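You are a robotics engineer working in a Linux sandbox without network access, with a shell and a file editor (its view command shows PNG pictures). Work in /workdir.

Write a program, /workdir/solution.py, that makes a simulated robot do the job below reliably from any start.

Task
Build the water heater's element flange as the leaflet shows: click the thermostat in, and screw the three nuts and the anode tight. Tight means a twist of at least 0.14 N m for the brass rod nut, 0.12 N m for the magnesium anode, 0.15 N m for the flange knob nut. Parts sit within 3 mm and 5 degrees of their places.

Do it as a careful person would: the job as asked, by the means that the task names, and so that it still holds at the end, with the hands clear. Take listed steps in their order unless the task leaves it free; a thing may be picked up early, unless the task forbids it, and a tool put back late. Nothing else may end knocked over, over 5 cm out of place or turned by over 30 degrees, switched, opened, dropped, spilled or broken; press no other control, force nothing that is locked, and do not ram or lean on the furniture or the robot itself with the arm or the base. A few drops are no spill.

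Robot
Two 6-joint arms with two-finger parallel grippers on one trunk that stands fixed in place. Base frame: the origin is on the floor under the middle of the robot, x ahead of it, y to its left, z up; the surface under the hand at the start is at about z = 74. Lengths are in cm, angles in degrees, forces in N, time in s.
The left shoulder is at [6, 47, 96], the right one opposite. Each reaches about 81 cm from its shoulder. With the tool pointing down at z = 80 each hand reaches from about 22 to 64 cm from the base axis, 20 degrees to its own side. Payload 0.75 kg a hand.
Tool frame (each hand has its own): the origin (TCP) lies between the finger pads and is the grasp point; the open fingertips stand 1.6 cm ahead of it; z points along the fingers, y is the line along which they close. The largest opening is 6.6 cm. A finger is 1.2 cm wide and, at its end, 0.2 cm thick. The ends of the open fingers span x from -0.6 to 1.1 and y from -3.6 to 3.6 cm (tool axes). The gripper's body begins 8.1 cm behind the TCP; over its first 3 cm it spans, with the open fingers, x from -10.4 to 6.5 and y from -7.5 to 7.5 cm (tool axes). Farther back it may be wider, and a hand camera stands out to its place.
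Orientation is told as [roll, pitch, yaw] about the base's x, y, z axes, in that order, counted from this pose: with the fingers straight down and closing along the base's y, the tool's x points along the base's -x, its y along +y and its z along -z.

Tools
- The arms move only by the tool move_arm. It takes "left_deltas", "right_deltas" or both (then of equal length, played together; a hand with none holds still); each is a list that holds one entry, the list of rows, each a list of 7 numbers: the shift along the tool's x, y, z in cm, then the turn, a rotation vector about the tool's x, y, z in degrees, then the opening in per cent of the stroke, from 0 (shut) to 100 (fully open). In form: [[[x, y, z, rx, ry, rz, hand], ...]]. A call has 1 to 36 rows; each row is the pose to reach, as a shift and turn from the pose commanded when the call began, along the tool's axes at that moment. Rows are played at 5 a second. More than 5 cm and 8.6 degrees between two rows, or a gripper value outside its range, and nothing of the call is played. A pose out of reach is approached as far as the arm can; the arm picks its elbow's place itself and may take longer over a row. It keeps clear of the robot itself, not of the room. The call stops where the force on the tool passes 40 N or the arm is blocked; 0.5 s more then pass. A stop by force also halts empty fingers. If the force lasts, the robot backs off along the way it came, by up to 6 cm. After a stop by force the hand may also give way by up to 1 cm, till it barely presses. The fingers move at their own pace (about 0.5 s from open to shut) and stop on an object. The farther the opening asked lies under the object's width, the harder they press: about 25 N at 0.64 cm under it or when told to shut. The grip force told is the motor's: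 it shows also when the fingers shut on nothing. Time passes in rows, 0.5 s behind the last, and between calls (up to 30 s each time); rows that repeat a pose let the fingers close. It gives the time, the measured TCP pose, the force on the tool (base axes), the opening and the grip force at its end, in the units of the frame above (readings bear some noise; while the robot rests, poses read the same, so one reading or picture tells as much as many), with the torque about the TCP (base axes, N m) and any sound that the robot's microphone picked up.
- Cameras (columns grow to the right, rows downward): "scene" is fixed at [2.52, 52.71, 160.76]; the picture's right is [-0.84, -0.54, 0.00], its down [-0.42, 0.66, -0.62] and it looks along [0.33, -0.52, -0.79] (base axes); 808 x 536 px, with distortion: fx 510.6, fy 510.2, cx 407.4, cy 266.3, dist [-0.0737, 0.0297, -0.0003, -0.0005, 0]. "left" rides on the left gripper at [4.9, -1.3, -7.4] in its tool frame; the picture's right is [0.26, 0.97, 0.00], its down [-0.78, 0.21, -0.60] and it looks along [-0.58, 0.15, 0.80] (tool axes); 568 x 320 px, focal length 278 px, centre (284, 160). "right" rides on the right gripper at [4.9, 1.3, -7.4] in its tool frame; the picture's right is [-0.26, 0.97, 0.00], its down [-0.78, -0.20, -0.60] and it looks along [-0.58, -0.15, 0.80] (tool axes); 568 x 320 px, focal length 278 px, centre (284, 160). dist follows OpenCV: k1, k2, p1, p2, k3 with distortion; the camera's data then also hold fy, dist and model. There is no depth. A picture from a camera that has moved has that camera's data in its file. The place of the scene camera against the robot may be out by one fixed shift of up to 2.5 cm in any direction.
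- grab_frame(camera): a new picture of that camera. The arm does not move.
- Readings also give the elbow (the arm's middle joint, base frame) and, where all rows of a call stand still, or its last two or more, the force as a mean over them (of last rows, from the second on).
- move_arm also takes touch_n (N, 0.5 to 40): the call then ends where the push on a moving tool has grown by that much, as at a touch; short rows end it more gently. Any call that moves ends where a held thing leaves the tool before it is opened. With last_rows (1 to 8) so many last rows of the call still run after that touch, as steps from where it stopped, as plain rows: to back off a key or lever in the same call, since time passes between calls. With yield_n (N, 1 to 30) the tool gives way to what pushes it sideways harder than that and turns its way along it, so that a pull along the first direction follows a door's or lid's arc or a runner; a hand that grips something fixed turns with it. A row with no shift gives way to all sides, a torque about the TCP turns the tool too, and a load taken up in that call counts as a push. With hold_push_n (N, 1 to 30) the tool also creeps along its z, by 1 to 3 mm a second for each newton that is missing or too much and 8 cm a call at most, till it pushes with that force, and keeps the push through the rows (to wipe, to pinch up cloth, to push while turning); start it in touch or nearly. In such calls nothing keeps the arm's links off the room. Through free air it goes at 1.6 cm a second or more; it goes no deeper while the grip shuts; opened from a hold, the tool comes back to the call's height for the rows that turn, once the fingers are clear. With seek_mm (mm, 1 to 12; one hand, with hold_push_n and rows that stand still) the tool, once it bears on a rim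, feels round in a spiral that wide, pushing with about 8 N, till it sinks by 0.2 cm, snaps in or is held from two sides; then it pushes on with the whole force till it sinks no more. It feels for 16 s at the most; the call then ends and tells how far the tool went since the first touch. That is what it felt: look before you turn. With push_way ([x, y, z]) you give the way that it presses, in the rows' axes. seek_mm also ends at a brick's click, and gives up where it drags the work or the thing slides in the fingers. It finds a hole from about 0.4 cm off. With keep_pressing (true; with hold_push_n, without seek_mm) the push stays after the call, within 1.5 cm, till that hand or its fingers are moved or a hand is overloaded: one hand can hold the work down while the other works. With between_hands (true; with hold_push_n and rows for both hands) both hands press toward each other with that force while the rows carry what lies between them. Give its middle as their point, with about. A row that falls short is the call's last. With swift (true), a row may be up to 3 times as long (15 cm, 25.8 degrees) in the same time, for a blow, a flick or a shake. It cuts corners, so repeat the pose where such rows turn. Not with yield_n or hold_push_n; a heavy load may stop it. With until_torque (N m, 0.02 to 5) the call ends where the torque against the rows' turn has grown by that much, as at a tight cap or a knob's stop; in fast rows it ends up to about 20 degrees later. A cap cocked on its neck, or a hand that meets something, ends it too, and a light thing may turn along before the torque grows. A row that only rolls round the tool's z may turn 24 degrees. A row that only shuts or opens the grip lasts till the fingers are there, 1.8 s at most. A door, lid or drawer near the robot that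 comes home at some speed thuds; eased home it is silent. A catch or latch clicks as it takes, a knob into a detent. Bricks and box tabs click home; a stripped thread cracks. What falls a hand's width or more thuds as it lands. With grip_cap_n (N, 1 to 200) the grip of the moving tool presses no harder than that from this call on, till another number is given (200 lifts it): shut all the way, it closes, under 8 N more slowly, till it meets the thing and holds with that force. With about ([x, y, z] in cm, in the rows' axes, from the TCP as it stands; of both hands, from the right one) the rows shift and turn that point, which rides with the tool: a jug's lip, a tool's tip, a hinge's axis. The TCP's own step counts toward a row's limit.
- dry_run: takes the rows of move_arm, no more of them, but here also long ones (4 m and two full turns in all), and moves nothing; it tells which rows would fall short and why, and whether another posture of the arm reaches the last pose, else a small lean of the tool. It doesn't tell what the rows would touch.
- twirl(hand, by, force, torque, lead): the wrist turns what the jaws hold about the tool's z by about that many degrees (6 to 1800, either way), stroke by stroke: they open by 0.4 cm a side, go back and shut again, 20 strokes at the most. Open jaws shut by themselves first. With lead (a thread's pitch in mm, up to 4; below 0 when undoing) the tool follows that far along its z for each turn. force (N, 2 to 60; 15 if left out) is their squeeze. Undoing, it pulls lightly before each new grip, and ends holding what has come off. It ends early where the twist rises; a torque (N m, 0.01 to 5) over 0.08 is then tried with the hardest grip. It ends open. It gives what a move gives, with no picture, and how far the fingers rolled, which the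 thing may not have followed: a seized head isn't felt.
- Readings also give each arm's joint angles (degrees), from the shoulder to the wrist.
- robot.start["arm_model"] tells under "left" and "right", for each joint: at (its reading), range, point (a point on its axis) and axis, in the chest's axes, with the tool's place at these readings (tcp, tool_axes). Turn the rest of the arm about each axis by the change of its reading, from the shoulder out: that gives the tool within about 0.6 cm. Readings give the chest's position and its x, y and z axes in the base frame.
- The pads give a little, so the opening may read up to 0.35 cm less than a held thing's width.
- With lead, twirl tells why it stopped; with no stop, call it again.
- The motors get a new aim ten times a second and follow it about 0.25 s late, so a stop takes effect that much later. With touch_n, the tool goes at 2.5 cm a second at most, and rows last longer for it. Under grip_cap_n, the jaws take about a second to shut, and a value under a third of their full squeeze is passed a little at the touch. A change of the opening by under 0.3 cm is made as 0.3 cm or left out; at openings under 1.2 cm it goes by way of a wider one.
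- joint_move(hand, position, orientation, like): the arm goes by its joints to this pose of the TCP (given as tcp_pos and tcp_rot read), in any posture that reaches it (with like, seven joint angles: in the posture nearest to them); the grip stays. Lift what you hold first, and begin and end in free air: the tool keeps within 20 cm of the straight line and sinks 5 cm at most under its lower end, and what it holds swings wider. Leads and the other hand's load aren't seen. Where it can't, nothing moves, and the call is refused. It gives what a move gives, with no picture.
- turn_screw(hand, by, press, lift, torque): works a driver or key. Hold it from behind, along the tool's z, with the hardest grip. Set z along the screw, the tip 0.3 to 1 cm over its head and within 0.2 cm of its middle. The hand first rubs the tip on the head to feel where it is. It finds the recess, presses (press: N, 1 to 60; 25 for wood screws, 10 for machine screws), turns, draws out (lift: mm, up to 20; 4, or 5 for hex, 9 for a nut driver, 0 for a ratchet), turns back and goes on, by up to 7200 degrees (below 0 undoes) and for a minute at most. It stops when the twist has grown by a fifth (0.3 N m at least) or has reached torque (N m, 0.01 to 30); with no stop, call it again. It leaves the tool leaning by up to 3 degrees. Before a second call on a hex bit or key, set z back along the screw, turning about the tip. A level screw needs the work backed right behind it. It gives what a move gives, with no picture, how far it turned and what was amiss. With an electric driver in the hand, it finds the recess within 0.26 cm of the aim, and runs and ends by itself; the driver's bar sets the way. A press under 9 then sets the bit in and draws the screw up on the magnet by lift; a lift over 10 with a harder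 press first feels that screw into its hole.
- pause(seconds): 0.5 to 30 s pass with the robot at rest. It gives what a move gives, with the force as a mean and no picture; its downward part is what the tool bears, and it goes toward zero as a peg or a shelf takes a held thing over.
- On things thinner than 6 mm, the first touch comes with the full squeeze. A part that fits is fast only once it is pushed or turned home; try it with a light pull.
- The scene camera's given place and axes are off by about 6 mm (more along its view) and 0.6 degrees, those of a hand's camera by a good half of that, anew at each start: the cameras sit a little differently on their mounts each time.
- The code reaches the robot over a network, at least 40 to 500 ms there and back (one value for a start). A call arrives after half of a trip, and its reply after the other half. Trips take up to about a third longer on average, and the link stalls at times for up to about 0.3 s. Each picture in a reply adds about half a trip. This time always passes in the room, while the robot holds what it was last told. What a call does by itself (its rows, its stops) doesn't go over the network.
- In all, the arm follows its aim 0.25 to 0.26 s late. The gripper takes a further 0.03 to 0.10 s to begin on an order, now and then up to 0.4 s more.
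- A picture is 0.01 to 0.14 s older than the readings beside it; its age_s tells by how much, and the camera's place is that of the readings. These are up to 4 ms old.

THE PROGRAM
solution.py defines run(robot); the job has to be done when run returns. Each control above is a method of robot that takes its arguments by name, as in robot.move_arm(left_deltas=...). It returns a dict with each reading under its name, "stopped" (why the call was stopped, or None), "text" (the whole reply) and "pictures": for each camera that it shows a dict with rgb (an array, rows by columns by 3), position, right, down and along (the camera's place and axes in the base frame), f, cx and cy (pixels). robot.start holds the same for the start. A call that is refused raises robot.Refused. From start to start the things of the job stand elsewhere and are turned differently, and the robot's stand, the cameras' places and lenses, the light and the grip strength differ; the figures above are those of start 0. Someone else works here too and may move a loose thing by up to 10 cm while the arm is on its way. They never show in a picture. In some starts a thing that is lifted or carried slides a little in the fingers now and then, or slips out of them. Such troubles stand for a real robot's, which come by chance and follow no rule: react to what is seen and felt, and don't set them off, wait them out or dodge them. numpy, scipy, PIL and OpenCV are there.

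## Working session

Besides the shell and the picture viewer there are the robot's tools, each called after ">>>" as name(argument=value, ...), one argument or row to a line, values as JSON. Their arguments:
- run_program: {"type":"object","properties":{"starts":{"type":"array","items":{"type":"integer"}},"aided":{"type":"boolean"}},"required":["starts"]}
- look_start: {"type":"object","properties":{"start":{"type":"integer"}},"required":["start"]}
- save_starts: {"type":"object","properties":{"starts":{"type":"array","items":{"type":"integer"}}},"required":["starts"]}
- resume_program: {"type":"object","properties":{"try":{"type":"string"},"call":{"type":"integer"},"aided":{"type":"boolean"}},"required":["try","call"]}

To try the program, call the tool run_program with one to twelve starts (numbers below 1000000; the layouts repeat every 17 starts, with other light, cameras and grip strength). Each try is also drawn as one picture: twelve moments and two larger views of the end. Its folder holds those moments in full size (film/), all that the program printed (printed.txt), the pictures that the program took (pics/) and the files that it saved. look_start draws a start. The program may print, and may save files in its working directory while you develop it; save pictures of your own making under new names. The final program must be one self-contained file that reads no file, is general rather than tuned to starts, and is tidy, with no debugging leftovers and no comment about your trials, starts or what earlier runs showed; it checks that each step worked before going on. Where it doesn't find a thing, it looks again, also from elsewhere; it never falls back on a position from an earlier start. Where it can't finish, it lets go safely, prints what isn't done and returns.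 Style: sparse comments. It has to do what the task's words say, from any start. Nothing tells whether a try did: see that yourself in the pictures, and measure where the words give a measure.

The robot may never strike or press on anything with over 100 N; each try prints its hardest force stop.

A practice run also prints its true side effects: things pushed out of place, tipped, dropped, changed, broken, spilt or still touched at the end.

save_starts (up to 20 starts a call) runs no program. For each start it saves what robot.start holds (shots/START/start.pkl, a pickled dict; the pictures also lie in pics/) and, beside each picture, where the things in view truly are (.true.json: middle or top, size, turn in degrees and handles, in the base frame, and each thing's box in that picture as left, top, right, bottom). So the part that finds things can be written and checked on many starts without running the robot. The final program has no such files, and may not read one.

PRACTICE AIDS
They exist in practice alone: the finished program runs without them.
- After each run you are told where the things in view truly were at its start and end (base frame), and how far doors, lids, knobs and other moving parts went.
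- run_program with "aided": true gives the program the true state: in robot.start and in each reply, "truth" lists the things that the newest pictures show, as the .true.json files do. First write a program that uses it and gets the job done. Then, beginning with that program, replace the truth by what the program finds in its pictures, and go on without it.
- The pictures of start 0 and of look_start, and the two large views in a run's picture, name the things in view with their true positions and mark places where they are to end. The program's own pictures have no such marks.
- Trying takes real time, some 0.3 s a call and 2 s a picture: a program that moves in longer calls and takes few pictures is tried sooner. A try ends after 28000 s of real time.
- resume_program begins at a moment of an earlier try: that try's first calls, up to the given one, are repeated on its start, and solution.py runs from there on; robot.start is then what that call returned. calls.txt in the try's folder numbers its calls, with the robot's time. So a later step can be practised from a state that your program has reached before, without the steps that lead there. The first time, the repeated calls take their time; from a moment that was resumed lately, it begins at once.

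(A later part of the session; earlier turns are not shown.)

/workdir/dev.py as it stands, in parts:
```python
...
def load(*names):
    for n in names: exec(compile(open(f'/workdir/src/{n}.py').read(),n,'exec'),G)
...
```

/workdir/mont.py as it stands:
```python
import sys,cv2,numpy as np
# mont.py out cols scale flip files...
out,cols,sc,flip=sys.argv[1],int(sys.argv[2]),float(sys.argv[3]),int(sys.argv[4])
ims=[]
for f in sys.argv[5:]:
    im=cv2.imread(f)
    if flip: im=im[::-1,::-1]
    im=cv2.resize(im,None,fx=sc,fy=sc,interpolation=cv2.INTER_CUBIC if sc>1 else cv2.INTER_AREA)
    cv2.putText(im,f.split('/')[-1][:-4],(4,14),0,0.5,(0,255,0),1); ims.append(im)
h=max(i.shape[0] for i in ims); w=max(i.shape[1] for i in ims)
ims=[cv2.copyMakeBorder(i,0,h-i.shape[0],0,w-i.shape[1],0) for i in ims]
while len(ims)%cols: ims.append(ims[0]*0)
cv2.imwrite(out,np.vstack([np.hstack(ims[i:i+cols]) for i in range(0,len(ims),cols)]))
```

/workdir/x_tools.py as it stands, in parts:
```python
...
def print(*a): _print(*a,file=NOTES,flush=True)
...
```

```bash
cd /workdir && cat runs/027_start46/notes.txt | cut -c1-260; cat runs/027_start37/notes.txt | cut -c1-260
```

```text
layout 12
===== finding the carrier 0
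k85(8,-46) k59(-11,-46) k75(-12,-44) k80(7,-45) a77(7,-37) g86(-17,-31) f73(2,-22) b48(8,25) b62(-2,21) b67(-11,23) t61(-9,35) b66(-17,-2)
CHECKPOINT finding_the_carrier call 36
===== flange 91.5
  94 #38/1 inspect flange right 0.66 err [-0.14 -0.05 -0.08] yaw -1.0/0.0 lean 0.2/0 [  1.88 -21.54  -0.08]
 100 #40/2 inspect flange right 0.73 err [-0.08 -0.21  0.02] yaw 1.8/0.0 lean 0.3/0 [  1.95 -21.69   0.02]
 100 #40/3 seen 0.73 err [-0.08 -0.21  0.02] yaw 1.8/0.0 lean 0.3/0 [  1.95 -21.69   0.02]
 100 #40/3 plan flange 0.66 right 80 60 80.00 [0.  0.  3.5]
 109 #42/4 pre 0.50 err [-0.18 -0.53  0.13] yaw 1.9/0.0 lean 0.4/0
 114 #45/4 shut 5.25 [ 0.03 -0.04 -0.09  0.11  0.01 -0.35]
 116 #47/5 held 0.81 err [-0.18 -0.17 -0.02] yaw -3.8/1.0 lean 0.5/0
 126 #51/7 over 0.60 err [-0.13  0.02  0.06] yaw -0.8/0.0 lean 4.2/5 [ 0.38  1.68 18.58  4.13 -0.8  -0.77]
Attempt 1: the right arm stopped: stopped in row 5 (right hand): the force on the tool passed its limit at 40 N (the readings are from after the stop); the commanded pose is now the measured one
 132 #52/7 TROUBLE the right arm stopped: stopped in row 5 (right hand): the force on the tool passed its limit at 40 N (the readings are from after the stop); the commanded pose is now the measured one
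 140 #60/10 over 0.59 err [-0.13 -0.03  0.19] yaw 4.3/5.0 lean 6.1/7 [ 0.26  2.48 14.74  6.06  0.62  4.33]
Attempt 2: the right arm stopped: stopped in row 3 (right hand): the force on the tool passed its limit at 40 N (the readings are from after the stop); the commanded pose is now the measured one
 145 #61/10 TROUBLE the right arm stopped: stopped in row 3 (right hand): the force on the tool passed its limit at 40 N (the readings are from after the stop); the commanded pose is now the measured one
While backing off: the right arm stopped: stopped in row 4 (right hand): the force on the tool passed its limit at 40 N (the readings are from after the stop); the commanded pose is now the measured one
While backing off: the right arm stopped: stopped in row 5 (right hand): the force on the tool passed its limit at 40 N (the readings are from after the stop); the commanded pose is now the measured one
While backing off: no free way for the right arm
Attempt 3: the right arm stopped: stopped in row 8 (right hand): the force on the tool passed its limit at 40 N (the readings are from after the stop); the commanded pose is now the measured one
 171 #75/11 TROUBLE the right arm stopped: stopped in row 8 (right hand): the force on the tool passed its limit at 40 N (the readings are from after the stop); the commanded pose is now the measured one
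Attempt 4: the right arm stopped: stopped in row 4 (right hand): the force on the tool passed its limit at 40 N (the readings are from after the stop); the commanded pose is now the measured one
 177 #80/12 TROUBLE the right arm stopped: stopped in row 4 (right hand): the force on the tool passed its limit at 40 N (the readings are from after the stop); the commanded pose is now the measured one
While backing off: the right arm stopped: stopped in row 4 (right hand): the force on the tool passed its limit at 40 N (the readings are from after the stop); the commanded pose is now the measured one
While backing off: the right arm stopped: stopped in row 4 (right hand): the force on the tool passed its limit at 40 N (the readings are from after the stop); the commanded pose is now the measured one
While backing off: the right arm stopped: stopped in row 4 (right hand): the force on the tool passed its limit at 40 N (the readings are from after the stop); the commanded pose is now the measured one
Attempt 5: the right arm stopped: stopped in row 3 (right hand): the force on the tool passed its limit at 40 N (the readings are from after the stop); the commanded pose is now the measured one
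 201 #95/13 TROUBLE the right arm stopped: stopped in row 3 (right hand): the force on the tool passed its limit at 40 N (the readings are from after the stop); the commanded pose is now the measured one
Attempt 6: the right arm stopped: stopped in row 3 (right hand): the force on the tool passed its limit at 40 N (the readings are from after the stop); the commanded pose is now the measured one
 207 #100/14 TROUBLE the right arm stopped: stopped in row 3 (right hand): the force on the tool passed its limit at 40 N (the readings are from after the stop); the commanded pose is now the measured one
 215 #106/16 carried 0.76 err [ 0.29  0.48 -0.  ] yaw 17.9/6.0 lean 7.9/0
Traceback (most recent call last):
  File "solution.py", line 1934, in run
    try: main(robot)
         ~~~~^^^^^^^
  File "solution.py", line 1985, in main
    perform(cell,[F]+todo)
    ~~~~~~~^^^^^^^^^^^^^^^
  File "solution.py", line 1972, in perform
    print('=====',name,G['robot'].t); steps[name]()
                                      ~~~~~~~~~~~^^
  File "solution.py", line 1830, in <lambda>
    ("flange", lambda: install(cell, "flange", Pose([0, 0, SHOULDER_TOP]), 19, fit_flange)),
                       ~~~~~~~^^^^^^^^^^^^^^^^^^^^^^^^^^^^^^^^^^^^^^^^^^^^^^^^^^^^^^^^^^^^
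  File "solution.py", line 1809, in install
    persist(cell, attempt)
    ~~~~~~~^^^^^^^^^^^^^^^
  File "solution.py", line 1799, in persist
    raise Trouble("too many mishaps")
<run_path>.Trouble: too many mishaps

layout 3
===== finding the carrier 0
g89(1,-46) b75(-23,21) a67(7,-36) b62(10,28) b50(-12,25) k49(12,-35) b56(-18,13) t73(-9,35) b79(-17,34) f65(2,-22) n75(-13,5) k75(-9,-2)
CHECKPOINT finding_the_carrier call 34
===== flange 87.1
  90 #36/1 inspect flange right 0.78 err [-0.22  0.15 -0.05] yaw -0.3/0.0 lean 0.2/0 [  1.8  -21.33  -0.05]
  94 #38/1 inspect flange right
  99 #40/2 inspect flange right 0.77 err [-0.02 -0.05  0.  ] yaw -0.4/0.0 lean 0.4/0 [  2.01 -21.6    0.  ]
  99 #40/3 seen 0.77 err [-0.02 -0.05  0.  ] yaw -0.4/0.0 lean 0.4/0 [  2.01 -21.6    0.  ]
  99 #40/3 plan flange 0.68 right 70 68 70.00 [0.  0.  3.5]
 108 #42/4 pre 0.46 err [-0.23 -0.59 -0.05] yaw -1.5/0.0 lean 0.6/0
 113 #45/4 shut 5.01 [-0.12 -0.03 -0.21  0.2  -0.   -0.2 ]
Attempt 1: the right arm stopped: stopped in row 4 (right hand): the held thing left the tool; the commanded pose is now the measured one
 115 #46/4 TROUBLE the right arm stopped: stopped in row 4 (right hand): the held thing left the tool; the commanded pose is now the measured one
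 127 #55/6 inspect flange right 0.78 err [-0.06  0.06 -0.08] yaw 7.2/8.0 lean 0.3/0 [  2.37 -20.45  -0.08]
 132 #57/6 inspect flange right
 137 #59/7 inspect flange right 0.77 err [ 0.02 -0.03 -0.03] yaw 8.0/8.0 lean 0.4/0 [  2.45 -20.57  -0.03]
 137 #59/8 seen 0.77 err [ 0.02 -0.03 -0.03] yaw 8.0/8.0 lean 0.4/0 [  2.45 -20.57  -0.03]
 137 #59/8 plan flange 0.41 right 80 68 80.00 [0.  0.  3.5]
 147 #61/9 pre 0.38 err [ 0.06 -0.77 -0.05] yaw 6.4/8.0 lean 0.5/0
 151 #64/9 shut 5.13 [-0.11  0.01 -0.05 -0.02  0.06  0.15]
 153 #66/10 held 0.74 err [ 0.09 -0.77 -0.94] yaw 6.3/8.0 lean 1.3/0
 163 #70/12 over 0.34 err [-0.29 -1.24 -1.09] yaw -5.9/1.0 lean 1.6/3 [ 0.33  0.34 17.71  1.38 -0.86 -5.92]
 170 #74/14 align 0.35 err [-0.44 -1.18 -0.98] yaw -14.2/7.0 lean 2.2/3 [ -0.28   0.22  15.52   2.2   -0.14 -14.19]
 178 #80/16 align 0.34 err [ 0.   -1.14 -0.93] yaw -6.8/21.0 lean 1.9/3 [-2.42 -1.39 15.57  1.83  0.26 -6.84]
Attempt 2: the right arm stopped: stopped in row 2 (right hand): the force on the tool passed its limit at 40 N (the readings are from after the stop); the commanded pose is now the measured one
 182 #81/16 TROUBLE the right arm stopped: stopped in row 2 (right hand): the force on the tool passed its limit at 40 N (the readings are from after the stop); the commanded pose is now the measured one
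While backing off: no free way for the right arm
While backing off: no free way for the right arm
While backing off: no free way for the right arm
Attempt 3: no free way for the right arm
 194 #89/17 TROUBLE no free way for the right arm
Attempt 4: no free way for the right arm
 197 #92/18 TROUBLE no free way for the right arm
While backing off: no free way for the right arm
While backing off: no free way for the right arm
While backing off: no free way for the right arm
Attempt 5: no free way for the right arm
 206 #99/19 TROUBLE no free way for the right arm
Attempt 6: no free way for the right arm
 209 #102/20 TROUBLE no free way for the right arm
While backing off: no free way for the right arm
While backing off: no free way for the right arm
While backing off: no free way for the right arm
Traceback (most recent call last):
  File "solution.py", line 1934, in run
    try: main(robot)
         ~~~~^^^^^^^
  File "solution.py", line 1985, in main
    perform(cell,[F]+todo)
    ~~~~~~~^^^^^^^^^^^^^^^
  File "solution.py", line 1972, in perform
    print('=====',name,G['robot'].t); steps[name]()
                                      ~~~~~~~~~~~^^
  File "solution.py", line 1830, in <lambda>
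    ("flange", lambda: install(cell, "flange", Pose([0, 0, SHOULDER_TOP]), 19, fit_flange)),
                       ~~~~~~~^^^^^^^^^^^^^^^^^^^^^^^^^^^^^^^^^^^^^^^^^^^^^^^^^^^^^^^^^^^^
  File "solution.py", line 1809, in install
    persist(cell, attempt)
    ~~~~~~~^^^^^^^^^^^^^^^
  File "solution.py", line 1799, in persist
    raise Trouble("too many mishaps")
<run_path>.Trouble: too many mishaps
```

```bash
cd /workdir && cat runs/027_start43/notes.txt | cut -c1-200; cat runs/027_start38/notes.txt | cut -c1-200
```

```text
layout 9
===== finding the carrier 0
a75(7,-36) t75(-9,34) b54(26,11) b60(1,29) n78(8,34) f74(0,-24) g86(-17,-35) b76(13,6) b68(-10,19) k67(-16,11) b68(-6,40) b55(-13,-3) k85(12,-3)
CHECKPOINT finding_the_carrier call 34
===== flange 90.8
  93 #36/1 inspect flange right 0.78 err [-0.11 -0.12 -0.14] yaw 169.8/170.0 lean 0.2/0 [  0.01 -23.91  -0.14]
  97 #38/2 inspect flange right 0.81 err [-0.02 -0.05 -0.12] yaw 170.0/170.0 lean 0.2/0 [  0.09 -23.83  -0.12]
  97 #38/3 seen 0.81 err [-0.02 -0.05 -0.12] yaw 170.0/170.0 lean 0.2/0 [  0.09 -23.83  -0.12]
  97 #38/3 plan flange 0.76 right 170 60 110.00 [ -1.85 -22.     0.  ]
 118 #40/4 pre 0.58 err [ 0.06 -0.14 -0.07] yaw 171.1/170.0 lean 0.1/0
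 123 #43/4 shut 5.25 [-0.03  0.06 -0.17 -0.09  0.25  0.1 ]
 125 #45/5 held 0.84 err [-0.03 -0.1  -0.12] yaw 169.3/170.0 lean 0.1/0
 137 #48/6 carried 0.54 err [-0.24  0.17  0.07] yaw -64.6/-55.0 lean 15.5/14
 151 #55/7 inspect flange right 0.81 err [ 0.01 -0.04 -0.14] yaw -49.8/-51.0 lean 0.1/0 [ -1.78 -22.13  -0.14]
 156 #57/8 inspect flange right 0.85 err [-0.01 -0.05 -0.08] yaw -51.0/-51.0 lean 0.1/0 [ -1.8  -22.15  -0.08]
 156 #57/9 seen 0.85 err [-0.01 -0.05 -0.08] yaw -51.0/-51.0 lean 0.1/0 [ -1.8  -22.15  -0.08]
 156 #57/9 plan flange 0.86 right 0 75 0.00 [0.  0.  3.5]
 167 #59/10 pre 0.91 err [ 0.08 -0.2  -0.14] yaw -49.4/-51.0 lean 0.1/0
 172 #62/10 shut 5.32 [-0.   -0.01  0.04  0.05 -0.09  0.37]
 174 #64/11 held 0.91 err [-0.02 -0.09 -0.06] yaw -50.6/-51.0 lean 0.2/1
 184 #68/13 over 0.68 err [ 0.08 -0.08 -0.1 ] yaw -2.3/-1.0 lean 0.6/1 [-0.45  0.4  18.8   0.53  0.25 -2.27]
 194 #74/15 align 0.70 err [ 0.05 -0.15 -0.15] yaw 0.3/1.0 lean 1.9/2 [ 0.    0.03 15.25 -1.57  1.1   0.32]
 204 #80/17 align 0.69 err [-0.03 -0.02  0.01] yaw 0.1/1.0 lean 1.3/1 [ 0.02  0.09 15.51 -0.62  1.13  0.09]
 210 #84/19 stage 0.74 err [ 0.04 -0.08 -0.1 ] yaw -0.8/0.0 lean 1.0/1 [-0.28 -0.75 10.8  -0.52  0.88 -0.85]
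 212 #85/19 lower 14.20 0 [-0.04  0.03 11.1   0.55  0.05 -0.3 ] 5.32 F[-3.0, -9.3, -7.4] M[0.06, 0.1, -0.14]
 212 #87/21 stage 0.74 err [-0.01 -0.12 -0.1 ] yaw -0.7/0.0 lean 0.5/1 [-0.02  0.05 11.1   0.48  0.11 -0.73]
 215 #88/21 lower 11.70 0 [-0.1   0.06  8.22  0.24  0.06 -0.02] 5.32 F[-0.7, -0.3, -4.9] M[0.03, 0.12, -0.16]
 215 #90/23 stage 0.80 err [ 0.01 -0.07 -0.07] yaw -0.0/1.0 lean 0.4/1 [-0.07  0.08  8.23  0.37 -0.16 -0.01]
 218 #91/23 lower 6.30 0 [-0.15  0.1   2.9   0.32  0.07  0.11] 5.32 F[-0.5, 1.2, -4.2] M[0.08, 0.07, -0.17]
 218 #93/25 stage 0.83 err [ 0.   -0.03 -0.07] yaw 0.8/1.0 lean 0.4/1 [-0.12  0.12  2.93  0.41  0.17  0.82]
 221 #94/25 lower 4.10 0 [-0.04  0.02  0.51  0.2   0.08  0.02] 5.32 F[-0.8, -2.5, -4.2] M[0.1, 0.12, -0.05]
 221 #96/27 stage 0.83 err [-0.01 -0.02 -0.15] yaw 0.2/0.0 lean 0.3/0 [-0.01  0.01  0.55  0.27 -0.04  0.21]
 224 #97/27 lower 3.00 0 [-0.01  0.06 -0.09 -0.   -0.27  0.47] 5.32 F[-1.8, -6.2, -0.2] M[-0.02, 0.23, 0.02]
 228 #102/29 placed (311.47 0.85) err [-0.03 -0.07 -0.14] yaw -0.0/0.0 lean 0.0/0 [-0.03  0.03 -0.04 -0.    0.   -0.01]
CHECKPOINT flange call 102
===== gasket 228.4
 234 #104/30 inspect gasket right 0.90 err [-0.15 -0.07  0.01] yaw 0.0/-85.0 lean 0.9/0 [-16.96 -35.58   0.01]
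 234 #104/31 seen 0.90 err [-0.15 -0.07  0.01] yaw 0.0/-85.0 lean 0.9/0 [-16.96 -35.58   0.01]
 234 #104/31 plan gasket 0.71 right 120 42 70.00 [-0.03  0.03  4.45]
 241 #107/32 pre 0.65 err [-0.07 -0.07 -0.13] yaw 0.3/-85.0 lean 0.6/0
 246 #110/32 shut 0.70 [-0.06  0.09  0.02  0.14 -0.14  0.64]
 248 #112/33 held 0.84 err [-0.05 -0.16 -0.21] yaw -1.2/-89.0 lean 1.9/1
 257 #116/35 over 0.95 err [ 0.07  0.04 -0.11] yaw -53.4/219.0 lean 0.2/0 [-0.3   0.11 18.14 -0.14  0.2  -3.37]
 262 #120/37 align 0.94 err [ 0.01 -0.01 -0.1 ] yaw -50.1/222.0 lean 0.6/1 [-0.36 -0.25 15.45 -0.57  0.02 -0.13]
 267 #123/39 over 0.86 err [ 0.09 -0.07 -0.13] yaw -49.7/222.0 lean 0.9/1 [-0.37 -0.3   2.32  0.08 -0.91  0.28]
 273 #128/41 align 0.58 err [ 0.11 -0.03 -0.13] yaw -49.9/222.0 lean 1.0/1 [-0.07  0.03  0.92 -0.75  0.64  0.06]
 276 #131/43 check 0.59 err [ 0.03 -0.02 -0.36] yaw -50.1/222.0 lean 2.8/0 [-0.01  0.04 -0.4  -0.5  -2.76 -0.09]
 282 #136/45 placed (84.99 0.89) err [ 0.05 -0.04 -0.18] yaw -50.0/222.0 lean 0.4/0 [-0.03  0.03 -0.03  0.17  0.38  0.  ]
CHECKPOINT gasket call 136
layout 4
===== finding the carrier 0
g88(-8,-40) b78(-6,43) a63(-24,-5) b60(4,26) n83(7,19) k66(-13,1) f73(-4,-21) b65(-16,-6) k82(-16,-19) a76(7,-36) t83(-9,33) b72(3,36) b81(-21,32) b51(24,17)
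CHECKPOINT finding_the_carrier call 24
===== thermostat 72.0
  74 #26/1 inspect thermostat left 0.81 err [-0.18 -0.04  0.02] yaw -0.9/0.0 lean 0.2/0 [-9.16 33.96 -0.03]
  74 #26/2 seen 0.81 err [-0.18 -0.04  0.02] yaw -0.9/0.0 lean 0.2/0 [-9.16 33.96 -0.03]
  74 #26/2 plan thermostat 0.89 left -90 36 0.00 [-14.36  10.     0.  ]
  85 #29/3 pre 0.82 err [-0.06 -0.   -0.03] yaw 0.2/0.0 lean 0.1/0
  91 #32/3 shut 1.90 [ 0.07 -0.03  0.04 -0.09 -0.1   0.2 ]
  93 #34/4 held 0.80 err [-0.08 -0.02 -0.05] yaw 0.3/0.0 lean 0.5/0
 103 #37/5 carried 0.88 err [ 0.11 -0.04 -0.07] yaw 90.0/90.0 lean 0.4/0
 118 #45/6 inspect thermostat left 0.78 err [-0.02  0.02  0.02] yaw 89.5/90.0 lean 0.0/0 [-14.31   9.61  -0.03]
 118 #45/7 seen 0.78 err [-0.02  0.02  0.02] yaw 89.5/90.0 lean 0.0/0 [-14.31   9.61  -0.03]
 118 #45/7 plan thermostat 0.86 right 0 36 0.00 [-3.4 -2.   1. ]
 126 #48/8 pre 0.89 err [-0.09 -0.04 -0.02] yaw 90.3/90.0 lean 0.1/0
 132 #51/8 shut 2.50 [ 0.03  0.21  0.08  0.3  -0.01  0.24]
 134 #53/9 held 0.93 err [-0.19 -0.05  0.04] yaw 89.6/90.0 lean 0.4/0
 144 #57/11 over 0.94 err [ 0.03 -0.04 -0.08] yaw -1.8/-1.0 lean 0.9/1 [-0.24 -0.2   3.17 -0.56  0.66 -1.76]
 153 #63/13 align 0.93 err [ 0.07  0.02 -0.06] yaw -0.2/1.0 lean 0.6/0 [ 0.12  0.08  1.19 -0.29  0.52 -0.24]
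 161 #68/15 align 0.89 err [ 0.01  0.01 -0.12] yaw -0.0/1.0 lean 0.5/0 [ 0.07  0.18  1.33 -0.29  0.42 -0.05]
 167 #72/17 align 0.93 err [ 0.04 -0.05 -0.13] yaw -0.2/1.0 lean 0.3/0 [ 0.02  0.03  1.22 -0.21  0.18 -0.21]
 170 #73/17 plain [-0.01 -0.03  0.   -0.36  0.06 -0.18] 2.5 F[-4.2, -4.7, 6.9] M[-0.1, 0.12, -0.11]
 171 #76/19 check 0.92 err [ 0.02 -0.04 -0.14] yaw 0.1/1.0 lean 0.5/1 [ 0.    0.01  0.01 -0.48  0.14  0.07]
 174 #77/19 click 10 [-0.06 -0.07 -0.03 -0.52  0.24 -0.02]  2.5 F[0.5, 0.5, 14.4] M[0.2, -0.16, 0.04]
 176 #78/19 click 15 [-0.07 -0.04 -0.15 -0.27  0.24 -0.24] snap 2.5 F[5.9, 5.2, 19.1] M[0.02, -0.12, -0.04]
CHECKPOINT thermostat call 81
===== block 1 181.1
 187 #84/20 inspect block right 0.57 err [-0.02 -0.02 -0.07] yaw -0.0/88.0 lean 0.0/0 [-16.12  -5.72  -0.07]
 187 #84/21 seen 0.57 err [-0.02 -0.02 -0.07] yaw -0.0/88.0 lean 0.0/0 [-16.12  -5.72  -0.07]
 187 #84/21 plan block 0.86 left -90 42 -60.00 [0.  1.2 3.6]
 199 #88/22 pre 0.70 err [ 0.   -0.15 -0.17] yaw -0.0/88.0 lean 0.0/0
 205 #91/22 shut 4.51 [ 0.01 -0.12  0.02 -0.32 -0.04 -0.14]
 207 #93/23 held 0.64 err [ 0.02 -0.07 -0.01] yaw 0.0/87.0 lean 0.5/0
 216 #97/25 over 0.66 err [ 0.08 -0.19 -0.14] yaw 30.2/118.0 lean 0.7/1 [ 0.07  0.33 17.06  0.63  0.3   0.24]
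 226 #103/27 align 0.69 err [ 0.14 -0.17 -0.12] yaw 29.9/117.0 lean 0.3/0 [ 0.04  0.14 14.78  0.21  0.25 -0.08]
 234 #108/29 align 0.71 err [ 0.08 -0.12 -0.04] yaw 29.9/117.0 lean 0.2/0 [-0.12 -0.12 14.86  0.11  0.12 -0.09]
 237 #111/31 align 0.71 err [ 0.15 -0.09 -0.06] yaw 29.9/117.0 lean 0.1/0 [ 0.04  0.02 14.74  0.11  0.08 -0.09]
 240 #112/31 plain [ 0.03 -0.08 13.78 -0.19 -0.38 -0.11] 4.51 F[3.9, -4.1, 1.8] M[0.08, 0.03, -0.05]
 240 #114/33 check 0.69 err [ 0.13 -0.09 -0.04] yaw 29.9/117.0 lean 0.4/0 [ 0.04 -0.1  13.76 -0.25 -0.37 -0.12]
 247 #115/33 lower 3.30 0.00 [ 0.02 -0.06 -0.04 -0.21 -0.17  0.11] 4.51 F[-2.9, 2.9, 3.7] M[0.04, 0.15, -0.07]
 251 #120/35 placed (137.75 0.83) err [-0.05  0.06 -0.13] yaw 30.0/117.0 lean 0.4/0 [-0.05  0.05 -0.13 -0.4  -0.19 -0.  ]
CHECKPOINT block_1 call 120
```

```bash
cd /workdir && cat runs/027_start45/notes.txt | cut -c1-200; cat runs/027_start50/notes.txt | cut -c1-200
```

```text
layout 11
===== finding the carrier 0
a83(7,-36) k77(2,-44) g89(-16,-30) b58(2,17) t69(-9,32) b77(3,36) b85(-16,36) f68(5,-22) b74(12,9) b72(-16,6) k73(-20,-10)
CHECKPOINT finding_the_carrier call 34
===== rod nut 84.3
 102 #39/1 inspect nut left 0.69 err [-0.18  0.03  0.05] yaw -177.0/187.0 lean 90.0/90 [-21.98  22.07   0.35]
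 105 #41/2 inspect nut left 0.77 err [-0.17 -0.01  0.02] yaw -176.1/187.0 lean 90.1/90 [-21.97  22.04   0.32]
 105 #41/3 seen 0.77 err [-0.17 -0.01  0.02] yaw -176.1/187.0 lean 90.1/90 [-21.97  22.04   0.32]
 105 #41/3 plan nut 0.59 left 0 90 -80.00 [ 0.   1.2 17.3]
 115 #44/4 pre 0.74 err [-0.12  0.02 -0.02] yaw -173.5/187.0 lean 90.1/90
 120 #47/4 shut 2.22 [-0.22 -0.02 -0.06 -0.14  0.47 -0.43]
 122 #49/5 held 0.69 err [-0.17  0.04 -0.14] yaw -174.0/185.0 lean 90.0/90
 133 #53/7 over 0.70 err [-0.02  0.02 -0.01] yaw -80.1/212.0 lean 1.0/1 [-0.02  0.14  3.19  0.98  0.29 -0.06]
 142 #59/9 align 0.64 err [ 0.02 -0.03  0.01] yaw -80.1/212.0 lean 0.4/0 [-0.18 -0.02  1.31  0.35 -0.25 -0.14]
 149 #64/11 align 0.65 err [-0.    0.03  0.02] yaw -80.1/212.0 lean 0.4/0 [ 0.    0.04  1.22  0.34 -0.26 -0.09]
 151 #65/11 plain [ 0.03 -0.02  0.02  0.01 -0.17  0.21] 2.22 F[3.8, -4.6, 3.0] M[0.16, 0.01, 0.01]
 153 #68/13 check 0.54 err [ 0.    0.01 -0.01] yaw -79.8/213.0 lean 0.2/0 [ 0.    0.01 -0.01 -0.02 -0.17  0.24]
 159 #71/13 strokes left -10 70 40
 172 #76/14 turns 0.71 err [-0.03  0.04 -0.04] yaw 0.0/213.0 lean 0.0/0 [-0.03  1.24 17.26] (44.15 0.87) [ 0.03 -0.02  0.04] [ 1.01 -1.13  0.12]
 205 #81/15 turns 0.66 err [ 0.01 -0.01  0.01] yaw -0.0/-46.0 lean 0.0/0 [ 0.01  1.19 17.01] (41.56 0.88) [ 0.09  0.06 -0.01] [ 0.96 -1.09  0.17]
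 233 #86/16 turns 0.72 err [ 0.05 -0.04 -0.  ] yaw -0.0/-57.0 lean 0.0/0 [ 0.05  1.16 16.7 ] (43.21 0.88) [-0.04 -0.02  0.02] [ 0.92 -1.06  0.2 ]
 245 #89/17 turns 0.62 err [ 0.08 -0.05  0.02] yaw 0.0/229.0 lean 0.0/0 [ 0.08  1.15 16.72] (48.05 0.91) [-0.02 -0.09  0.05] [ 0.86 -1.01  0.24]
 252 #92/17 twist 18.59 [ 0.05 -0.    0.18] 2.22 F[0.2, 2.4, -4.0] M[-0.28, -0.13, -0.29] stopped in row 7 (left hand): the torque grew by the amount asked; the commanded pose is now the measured one 
 258 #97/18 turns 0.76 err [ 0.08 -0.09 -0.02] yaw -0.0/219.0 lean 0.0/0 [ 0.08  1.11 16.68] (50.41 0.92) [-0.04 -0.15  0.2 ] [ 0.83 -0.97  0.27]
 266 #100/18 twist 22.96 [ 0.05 -0.01  0.32] 2.22 F[-0.8, 1.1, -4.2] M[-0.19, -0.09, -0.25] stopped in row 8 (left hand): the torque grew by the amount asked; the commanded pose is now the measured on
 271 #105/19 turns 0.72 err [ 0.09 -0.07 -0.02] yaw -0.0/214.0 lean 0.0/0 [ 0.09  1.13 16.68] (41.55 0.88) [-0.05 -0.05  0.09] [ 0.81 -0.98  0.28]
CHECKPOINT rod_nut call 106
layout 16
===== finding the carrier 0
g75(-12,-44) a76(7,-35) t81(-9,34) b68(7,35) n86(-8,17) b80(-23,13) k86(-18,-31) f73(5,-24) b67(15,29) b59(-19,5) b76(12,8) k72(-14,-14)
CHECKPOINT finding_the_carrier call 36
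===== block 1 89.9
  93 #38/1 inspect block left 0.72 err [ 0.08 -0.06 -0.26] yaw 0.0/-64.0 lean 15.2/15 [-22.28  12.45  -0.62]
  98 #40/2 inspect block left 0.81 err [ 0.22  0.02 -0.35] yaw 0.0/-64.0 lean 15.7/15 [-22.13  12.51  -0.7 ]
  98 #40/3 seen 0.81 err [ 0.22  0.02 -0.35] yaw 0.0/-64.0 lean 15.7/15 [-22.13  12.51  -0.7 ]
  98 #40/3 plan block 0.89 left -180 42 -80.00 [0.  1.2 3.6]
 109 #43/4 pre 0.81 err [-0.19  0.04 -0.25] yaw -0.0/-64.0 lean 16.1/15
 115 #46/4 shut 4.48 [-0.06 -0.02 -0.06 -0.06 -0.09  0.07]
 116 #48/5 held 0.79 err [-0.09 -0.01 -0.12] yaw -0.5/-65.0 lean 15.8/15
 128 #52/7 over 0.77 err [ 0.02 -0.   -0.05] yaw 99.5/34.0 lean 0.2/0 [-0.18  0.3  17.45  0.1  -0.18 -0.45]
 135 #57/9 align 0.82 err [0.02 0.01 0.06] yaw 100.0/35.0 lean 0.6/0 [-0.09  0.02 14.96  0.47  0.28 -0.03]
 138 #58/9 plain [ 0.03 -0.01 13.52  0.39  0.11 -0.07] 4.48 F[1.0, -0.4, 0.9] M[0.11, 0.01, -0.08]
 138 #60/11 check 0.77 err [ 0.07 -0.01  0.03] yaw 99.9/35.0 lean 0.4/0 [-0.04 -0.   13.53  0.37  0.16 -0.06]
 144 #61/11 lower 3.30 0.00 [ 0.09  0.01 -0.04 -0.26 -0.06 -0.07] 4.48 F[-0.2, 0.1, 4.3] M[0.19, 0.04, -0.08]
 148 #66/13 placed (142.35 0.84) err [ 0.   -0.04 -0.11] yaw 100.0/34.0 lean 0.3/0 [-0.   -0.04 -0.11  0.2   0.25 -0.  ]
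CHECKPOINT block_1 call 66
===== block 2 148.4
 154 #69/14 inspect block left 0.72 err [ 0.01  0.06 -0.1 ] yaw -0.0/-8.0 lean 0.1/0 [12.21  8.46 -0.1 ]
 154 #69/15 seen 0.72 err [ 0.01  0.06 -0.1 ] yaw -0.0/-8.0 lean 0.1/0 [12.21  8.46 -0.1 ]
 154 #69/15 plan block 0.69 left -20 42 -20.00 [0.  1.2 6.2]
 162 #72/16 pre 0.68 err [ 0.14  0.05 -0.14] yaw 0.0/-8.0 lean 0.2/0
 167 #75/16 shut 4.40 [ 0.2  -0.07  0.15 -0.49 -0.37 -0.18]
 169 #77/17 held 0.70 err [ 0.1   0.02 -0.07] yaw 0.2/-8.0 lean 0.8/0
 184 #82/19 over 0.70 err [ 0.01 -0.   -0.03] yaw 0.1/-8.0 lean 1.1/1 [-0.3   0.22 14.17  0.98  0.48  0.12]
 188 #86/21 align 0.73 err [ 0.03  0.09 -0.06] yaw 0.1/-8.0 lean 0.2/0 [-0.07  0.09 12.34  0.18  0.13  0.1 ]
 195 #91/23 align 0.71 err [0.01 0.08 0.02] yaw 0.1/-8.0 lean 0.2/0 [-0.09  0.09 12.32  0.18  0.12  0.09]
 198 #92/23 plain [ 0.07 -0.07 11.12  0.25 -0.1   0.13] 4.4 F[0.6, -1.2, 2.0] M[0.08, 0.06, 0.05]
 198 #94/25 check 0.70 err [ 0.01  0.07 -0.05] yaw 0.1/-8.0 lean 0.2/0 [ 0.02 -0.03 11.15  0.19 -0.08  0.05]
 203 #95/25 lower 5.90 0.00 [ 0.13  0.03 -0.05  0.09 -0.32 -0.22] 4.4 F[-0.7, 1.4, 7.2] M[0.1, 0.09, 0.02]
 208 #100/27 placed (138.19 0.78) err [ 0.02  0.04 -0.08] yaw -0.0/-7.0 lean 0.2/0 [ 0.02  0.03 -0.08 -0.18  0.05 -0.  ]
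CHECKPOINT block_2 call 100
```

```bash
cd /workdir && cat lg.py; python - <<'E'
import pickle,numpy as np
np.set_printoptions(precision=1,suppress=True,linewidth=200)
for st,rng in ((46,range(44,64)),(37,range(44,84)),(43,range(44,50))):
    L=pickle.load(open(f'runs/027_start{st}/log.pkl','rb'))
    print(st)
    for n,k,kw,r in L:
        if n in rng and k!='grab_frame' and ('right_deltas' in kw or kw.get('hand')=='right'):
            print(n,k,len(kw.get('right_deltas',[[]])[0]),np.array(r['right_tcp_pos']),np.array(r['right_joint angles'])[[0,1,3,4,5,6]],'F',np.array(r['right_ft_force']),r['right_moment'],r['right_opening'],(r['stopped'] or '')[:40])
E
```

```text
import pickle,sys,numpy as np
np.set_printoptions(precision=2,suppress=True,linewidth=220)
L=pickle.load(open(f'runs/{sys.argv[1]}/log.pkl','rb')); side=sys.argv[2]; a,b=int(sys.argv[3]),int(sys.argv[4])
for n,k,kw,r in L:
    if a<=n<=b and k!='grab_frame' and (kw.get('hand')==side or side+'_deltas' in kw):
        rows=kw.get(side+'_deltas',[[[0]*7]])[0]
        extra=[l for l in r['text'].split('\n') if l.strip() and 'joints allow' not in l and not l.startswith(('left_','right_','chest','t:'))]
        print(n,k[:5],'%.0f'%r['t'],len(rows),np.array(rows[-1]),{k:v for k,v in kw.items() if k not in(side+'_deltas','push_way','hand','position','orientation')},r[side+'_tcp_pos'],r[side+'_tcp_rot'],'F',r[side+'_ft_force'],r[side+'_opening'],np.array(r[side+'_joint angles'])[[0,1,3,4,5,6]],' '.join(extra)[:150])
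46
44 move_arm 4 [ 49.6 -18.8  88.7] [  15.5   29.9  101.7   78.5   52.4 -119.5] F [0.7 0.4 1.9] [0.05, 0.02, 0.13] 6.6 
45 move_arm 2 [ 49.7 -18.9  88.6] [  15.4   30.   101.8   78.7   52.3 -119.2] F [-4.8 -1.5  3.9] [-0.14, -0.16, -0.29] 5.25 
46 move_arm 5 [ 49.9 -18.9  91.7] [  15.4   26.4  100.5   75.2   53.3 -113.7] F [  2.6   1.2 -10.7] [0.03, -0.04, -0.15] 5.25 
48 move_arm 17 [ 48.4   3.6 111.3] [ 40.9  33.7  49.5  42.2  51.2 -49.3] F [ -7.7  -6.8 -10.2] [-0.1, 0.11, 0.09] 5.21 
52 move_arm 7 [ 48.6   1.8 103.9] [ 39.1  34.   60.4  46.6  49.1 -56.7] F [-7.  -6.  -8.2] [0.09, -0.09, -0.11] 5.18 stopped in row 5 (right hand): the force
54 move_arm 2 [ 48.7   1.8 103.9] [ 39.1  34.1  60.3  46.5  49.1 -56.7] F [-6.8 -3.6 -7.5] [0.04, -0.11, -0.11] 5.15 
55 move_arm 10 [ 49.    2.  108.6] [ 39.1  36.   47.3  40.1  57.9 -46.6] F [ -9.8  -7.8 -10. ] [0.11, -0.07, -0.1] 5.15 
56 joint_move 0 [ 49.    2.  108.7] [ 39.1  36.   47.1  40.   58.1 -46.6] F [-2.1 -2.3 -9.6] [0.04, -0.15, -0.1] 5.15 
57 move_arm 3 [ 48.8   4.  108.1] [ 40.9  36.1  50.3  43.   50.9 -49.8] F [25.8 21.6 -2.2] [-0.39, 0.14, 0.07] 5.15 
61 move_arm 8 [ 48.8   3.5 106.8] [ 40.7  35.7  52.5  42.2  50.3 -49.5] F [-9.5 -5.9 -9.5] [-0.03, -0.17, -0.14] 5.15 stopped in row 3 (right hand): the force
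63 move_arm 2 [ 48.9   3.6 106.8] [ 40.7  35.8  52.4  42.2  50.3 -49.5] F [-3.4 -3.4 -8.5] [-0.04, -0.01, -0.03] 5.15 
37
44 move_arm 4 [ 53.3 -18.8  88.8] [  15.6   31.6  101.7   92.8   46.1 -123.7] F [0.2 0.7 1.8] [-0.15, -0.02, -0.07] 6.6 
45 move_arm 2 [ 53.3 -18.8  88.8] [  15.7   31.7  101.8   92.8   46.2 -123.7] F [-1. -1.  2.] [-0.11, -0.07, -0.13] 5.01 
46 move_arm 5 [ 54.  -18.7  93.1] [  15.7   27.4  100.3   89.9   45.8 -118.7] F [-0.1 -0.8  0. ] [0.01, 0.01, -0.01] 0.0 stopped in row 4 (right hand): the held 
48 move_arm 2 [ 54.  -18.7  93.1] [  15.7   27.4  100.3   89.9   45.8 -118.7] F [-0.9  0.2 -0.1] [0.01, 0.02, -0.05] 0.0 
49 move_arm 2 [ 53.8 -18.8  92.5] [  15.7   27.7  100.6   89.6   45.6 -119. ] F [0.4 0.2 1.3] [0.17, 0.04, 0.08] 0.0 
50 move_arm 2 [ 53.7 -18.8  92.2] [  15.7   27.8  100.6   88.9   45.6 -118.4] F [-1.4 -0.4  0.8] [0.07, 0.05, 0.01] 0.99 
51 move_arm 7 [ 52.2 -22.   92.7] [  12.1   23.7  105.5   85.2   47.7 -117.1] F [ 5.7  1.4 -2.8] [-0.07, -0.01, -0.18] 0.99 
52 joint_move 0 [ 52.2 -22.1  92.7] [  12.1   23.7  105.5   85.2   47.7 -117.3] F [ 0.4  0.2 -0.9] [-0.06, -0.01, -0.03] 0.99 
53 move_arm 19 [ 43.6 -24.1  98.9] [32.9 20.6 75.6 -3.3 89.4  6.8] F [ 0.4  0.8 -2.1] [0.1, -0.1, -0.01] 0.99 
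54 move_arm 2 [ 43.6 -24.1  98.9] [32.9 20.5 75.6 -3.4 89.5  6.8] F [ 1.7  0.8 -3.1] [0.13, -0.08, 0.0] 6.58 
56 move_arm 8 [ 51.  -30.5  98.9] [ 24.4  26.6  66.4 -10.2  89.7 -48. ] F [-5.3 -1.2 -1. ] [0.06, -0.07, -0.02] 6.58 
58 move_arm 13 [ 43.2 -12.   98.5] [42.1 34.8 52.9  2.9 94.9 60.2] F [-4.4 -4.5 -0.7] [-0.04, -0.01, -0.02] 6.58 
60 move_arm 26 [ 54.5 -20.6  91. ] [  10.2   38.3   83.3   71.2   66.9 -111.7] F [0.3 0.  2.4] [0.0, 0.06, 0.14] 6.58 
62 move_arm 4 [ 54.4 -18.   89.7] [  13.3   39.8   83.5   74.2   62.8 -112.9] F [ 1.  -0.8  2.8] [0.02, 0.08, 0.13] 6.58 
63 move_arm 4 [ 54.4 -17.9  88.9] [  13.3   40.7   83.5   74.5   62.7 -113.5] F [-0.9 -0.9  1.8] [0.02, 0.07, 0.16] 6.58 
64 move_arm 2 [ 54.4 -17.9  88.9] [  13.4   40.7   83.5   74.6   62.7 -113.7] F [-2.3 -1.7  2.9] [0.22, 0.08, 0.22] 5.13 
65 move_arm 5 [ 54.5 -18.   92. ] [  13.4   37.5   82.4   72.1   63.6 -108.9] F [  1.8   1.1 -10. ] [-0.07, -0.09, -0.18] 5.13 
67 move_arm 18 [ 52.7   3.7 112.1] [ 37.6  41.7  37.4  48.2  52.  -52.4] F [-8.  -6.6 -8.7] [-0.09, 0.15, 0.09] 5.13 
71 move_arm 7 [ 52.7   3.2 109.4] [ 35.7  44.6  36.9  53.5  56.9 -58.9] F [ 1.4  0.  -3.9] [-0.26, -0.02, 0.09] 5.13 
72 move_arm 8 [ 52.6   3.4 109.8] [ 36.   44.9  35.7  53.   57.1 -58.1] F [ 0.8 -0.3 -3.6] [-0.26, 0.0, 0.11] 5.13 
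75 move_arm 11 [ 51.2   2.2 108.7] [ 33.3  54.4  19.6  58.3  73.9 -61.4] F [-4.  -3.4 -7.2] [-0.2, 0.0, 0.11] 5.13 
76 move_arm 8 [ 50.9   2.1 110.2] [ 33.3  54.6  16.6  58.1  74.9 -59.2] F [-5.4 -3.7 -7.2] [0.02, -0.02, -0.1] 5.13 
77 move_arm 8 [ 50.9   2.1 109.3] [ 33.3  54.7  17.7  58.1  75.1 -59.7] F [ 4.5  2.9 -5.7] [-0.16, 0.03, 0.12] 5.13 
78 move_arm 8 [ 50.9   2.1 109.7] [ 33.3  54.5  17.5  58.   75.2 -59.2] F [-2.3 -1.2 -8.8] [0.02, -0.04, -0.14] 5.13 
81 move_arm 8 [ 50.5   2.2 106.5] [ 33.3  51.5  29.5  60.8  72.5 -65.7] F [1.8 0.7 2.9] [-0.08, -0.12, -0.04] 5.13 stopped in row 2 (right hand): the force
83 move_arm 2 [ 50.5   2.2 106.9] [ 33.2  51.4  29.2  61.6  72.5 -66.4] F [4.7 3.1 5.7] [-0.02, -0.2, 0.04] 5.13 
43
44 move_arm 5 [ 43.1 -20.8  93.1] [ 57.2  18.2 114.7 -79.   60.2 120.2] F [  0.8   0.3 -10.9] [0.01, 0.06, 0.15] 5.25 
46 move_arm 36 [ 42.5 -19.2 101. ] [  16.2   21.4   87.8   56.4   85.2 -114.4] F [-0.2 -0.7 -5.2] [-0.28, -0.1, 0.15] 5.14 
47 move_arm 5 [ 42.1 -19.3  91.5] [  16.1   29.2   95.1   58.2   77.6 -127.5] F [ 0.4 -1.  -3.6] [-0.22, -0.07, 0.18] 5.14 
49 move_arm 9 [ 42.4 -18.9  90. ] [  21.4   28.1   90.9   42.6   72.5 -119.5] F [ 1.9  0.5 -9.4] [0.09, 0.08, 0.05] 5.14 
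```

```bash
cd /workdir && ls runs/027_start37/*.jpg runs/027_start46/*.jpg | tr '\n' ' '; d=runs/027_start37; python mont.py tmp/m.png 3 0.55 0 $d/o003*.jpg $d/o008*.jpg $d/o009*.jpg $d/o010*.jpg $d/o011*.jpg $d/o012*.jpg  runs/027_start46/o00[3456]*.jpg
```

```text
runs/027_start37/o000_inspect.jpg runs/027_start37/o001_inspect.jpg runs/027_start37/o002_seen.jpg runs/027_start37/o003_pre.jpg runs/027_start37/o004_trouble.jpg runs/027_start37/o005_inspect.jpg runs/027_start37/o006_inspect.jpg runs/027_start37/o007_seen.jpg runs/027_start37/o008_pre.jpg runs/027_start37/o009_held.jpg runs/027_start37/o010_over.jpg runs/027_start37/o011_over.jpg runs/027_start37/o012_align.jpg runs/027_start37/o013_align.jpg runs/027_start37/o014_align.jpg runs/027_start37/o015_align.jpg runs/027_start37/o016_trouble.jpg runs/027_start37/o017_trouble.jpg runs/027_start37/o018_trouble.jpg runs/027_start37/o019_trouble.jpg runs/027_start37/o020_trouble.jpg runs/027_start46/o000_inspect.jpg runs/027_start46/o001_inspect.jpg runs/027_start46/o002_seen.jpg runs/027_start46/o003_pre.jpg runs/027_start46/o004_held.jpg runs/027_start46/o005_over.jpg runs/027_start46/o006_over.jpg runs/027_start46/o007_trouble.jpg runs/027_start46/o008_over.jpg runs/027_start46/o009_over.jpg runs/027_start46/o010_trouble.jpg runs/027_start46/o011_trouble.jpg runs/027_start46/o012_trouble.jpg runs/027_start46/o013_trouble.jpg runs/027_start46/o014_trouble.jpg runs/027_start46/o015_carried.jpg 
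```

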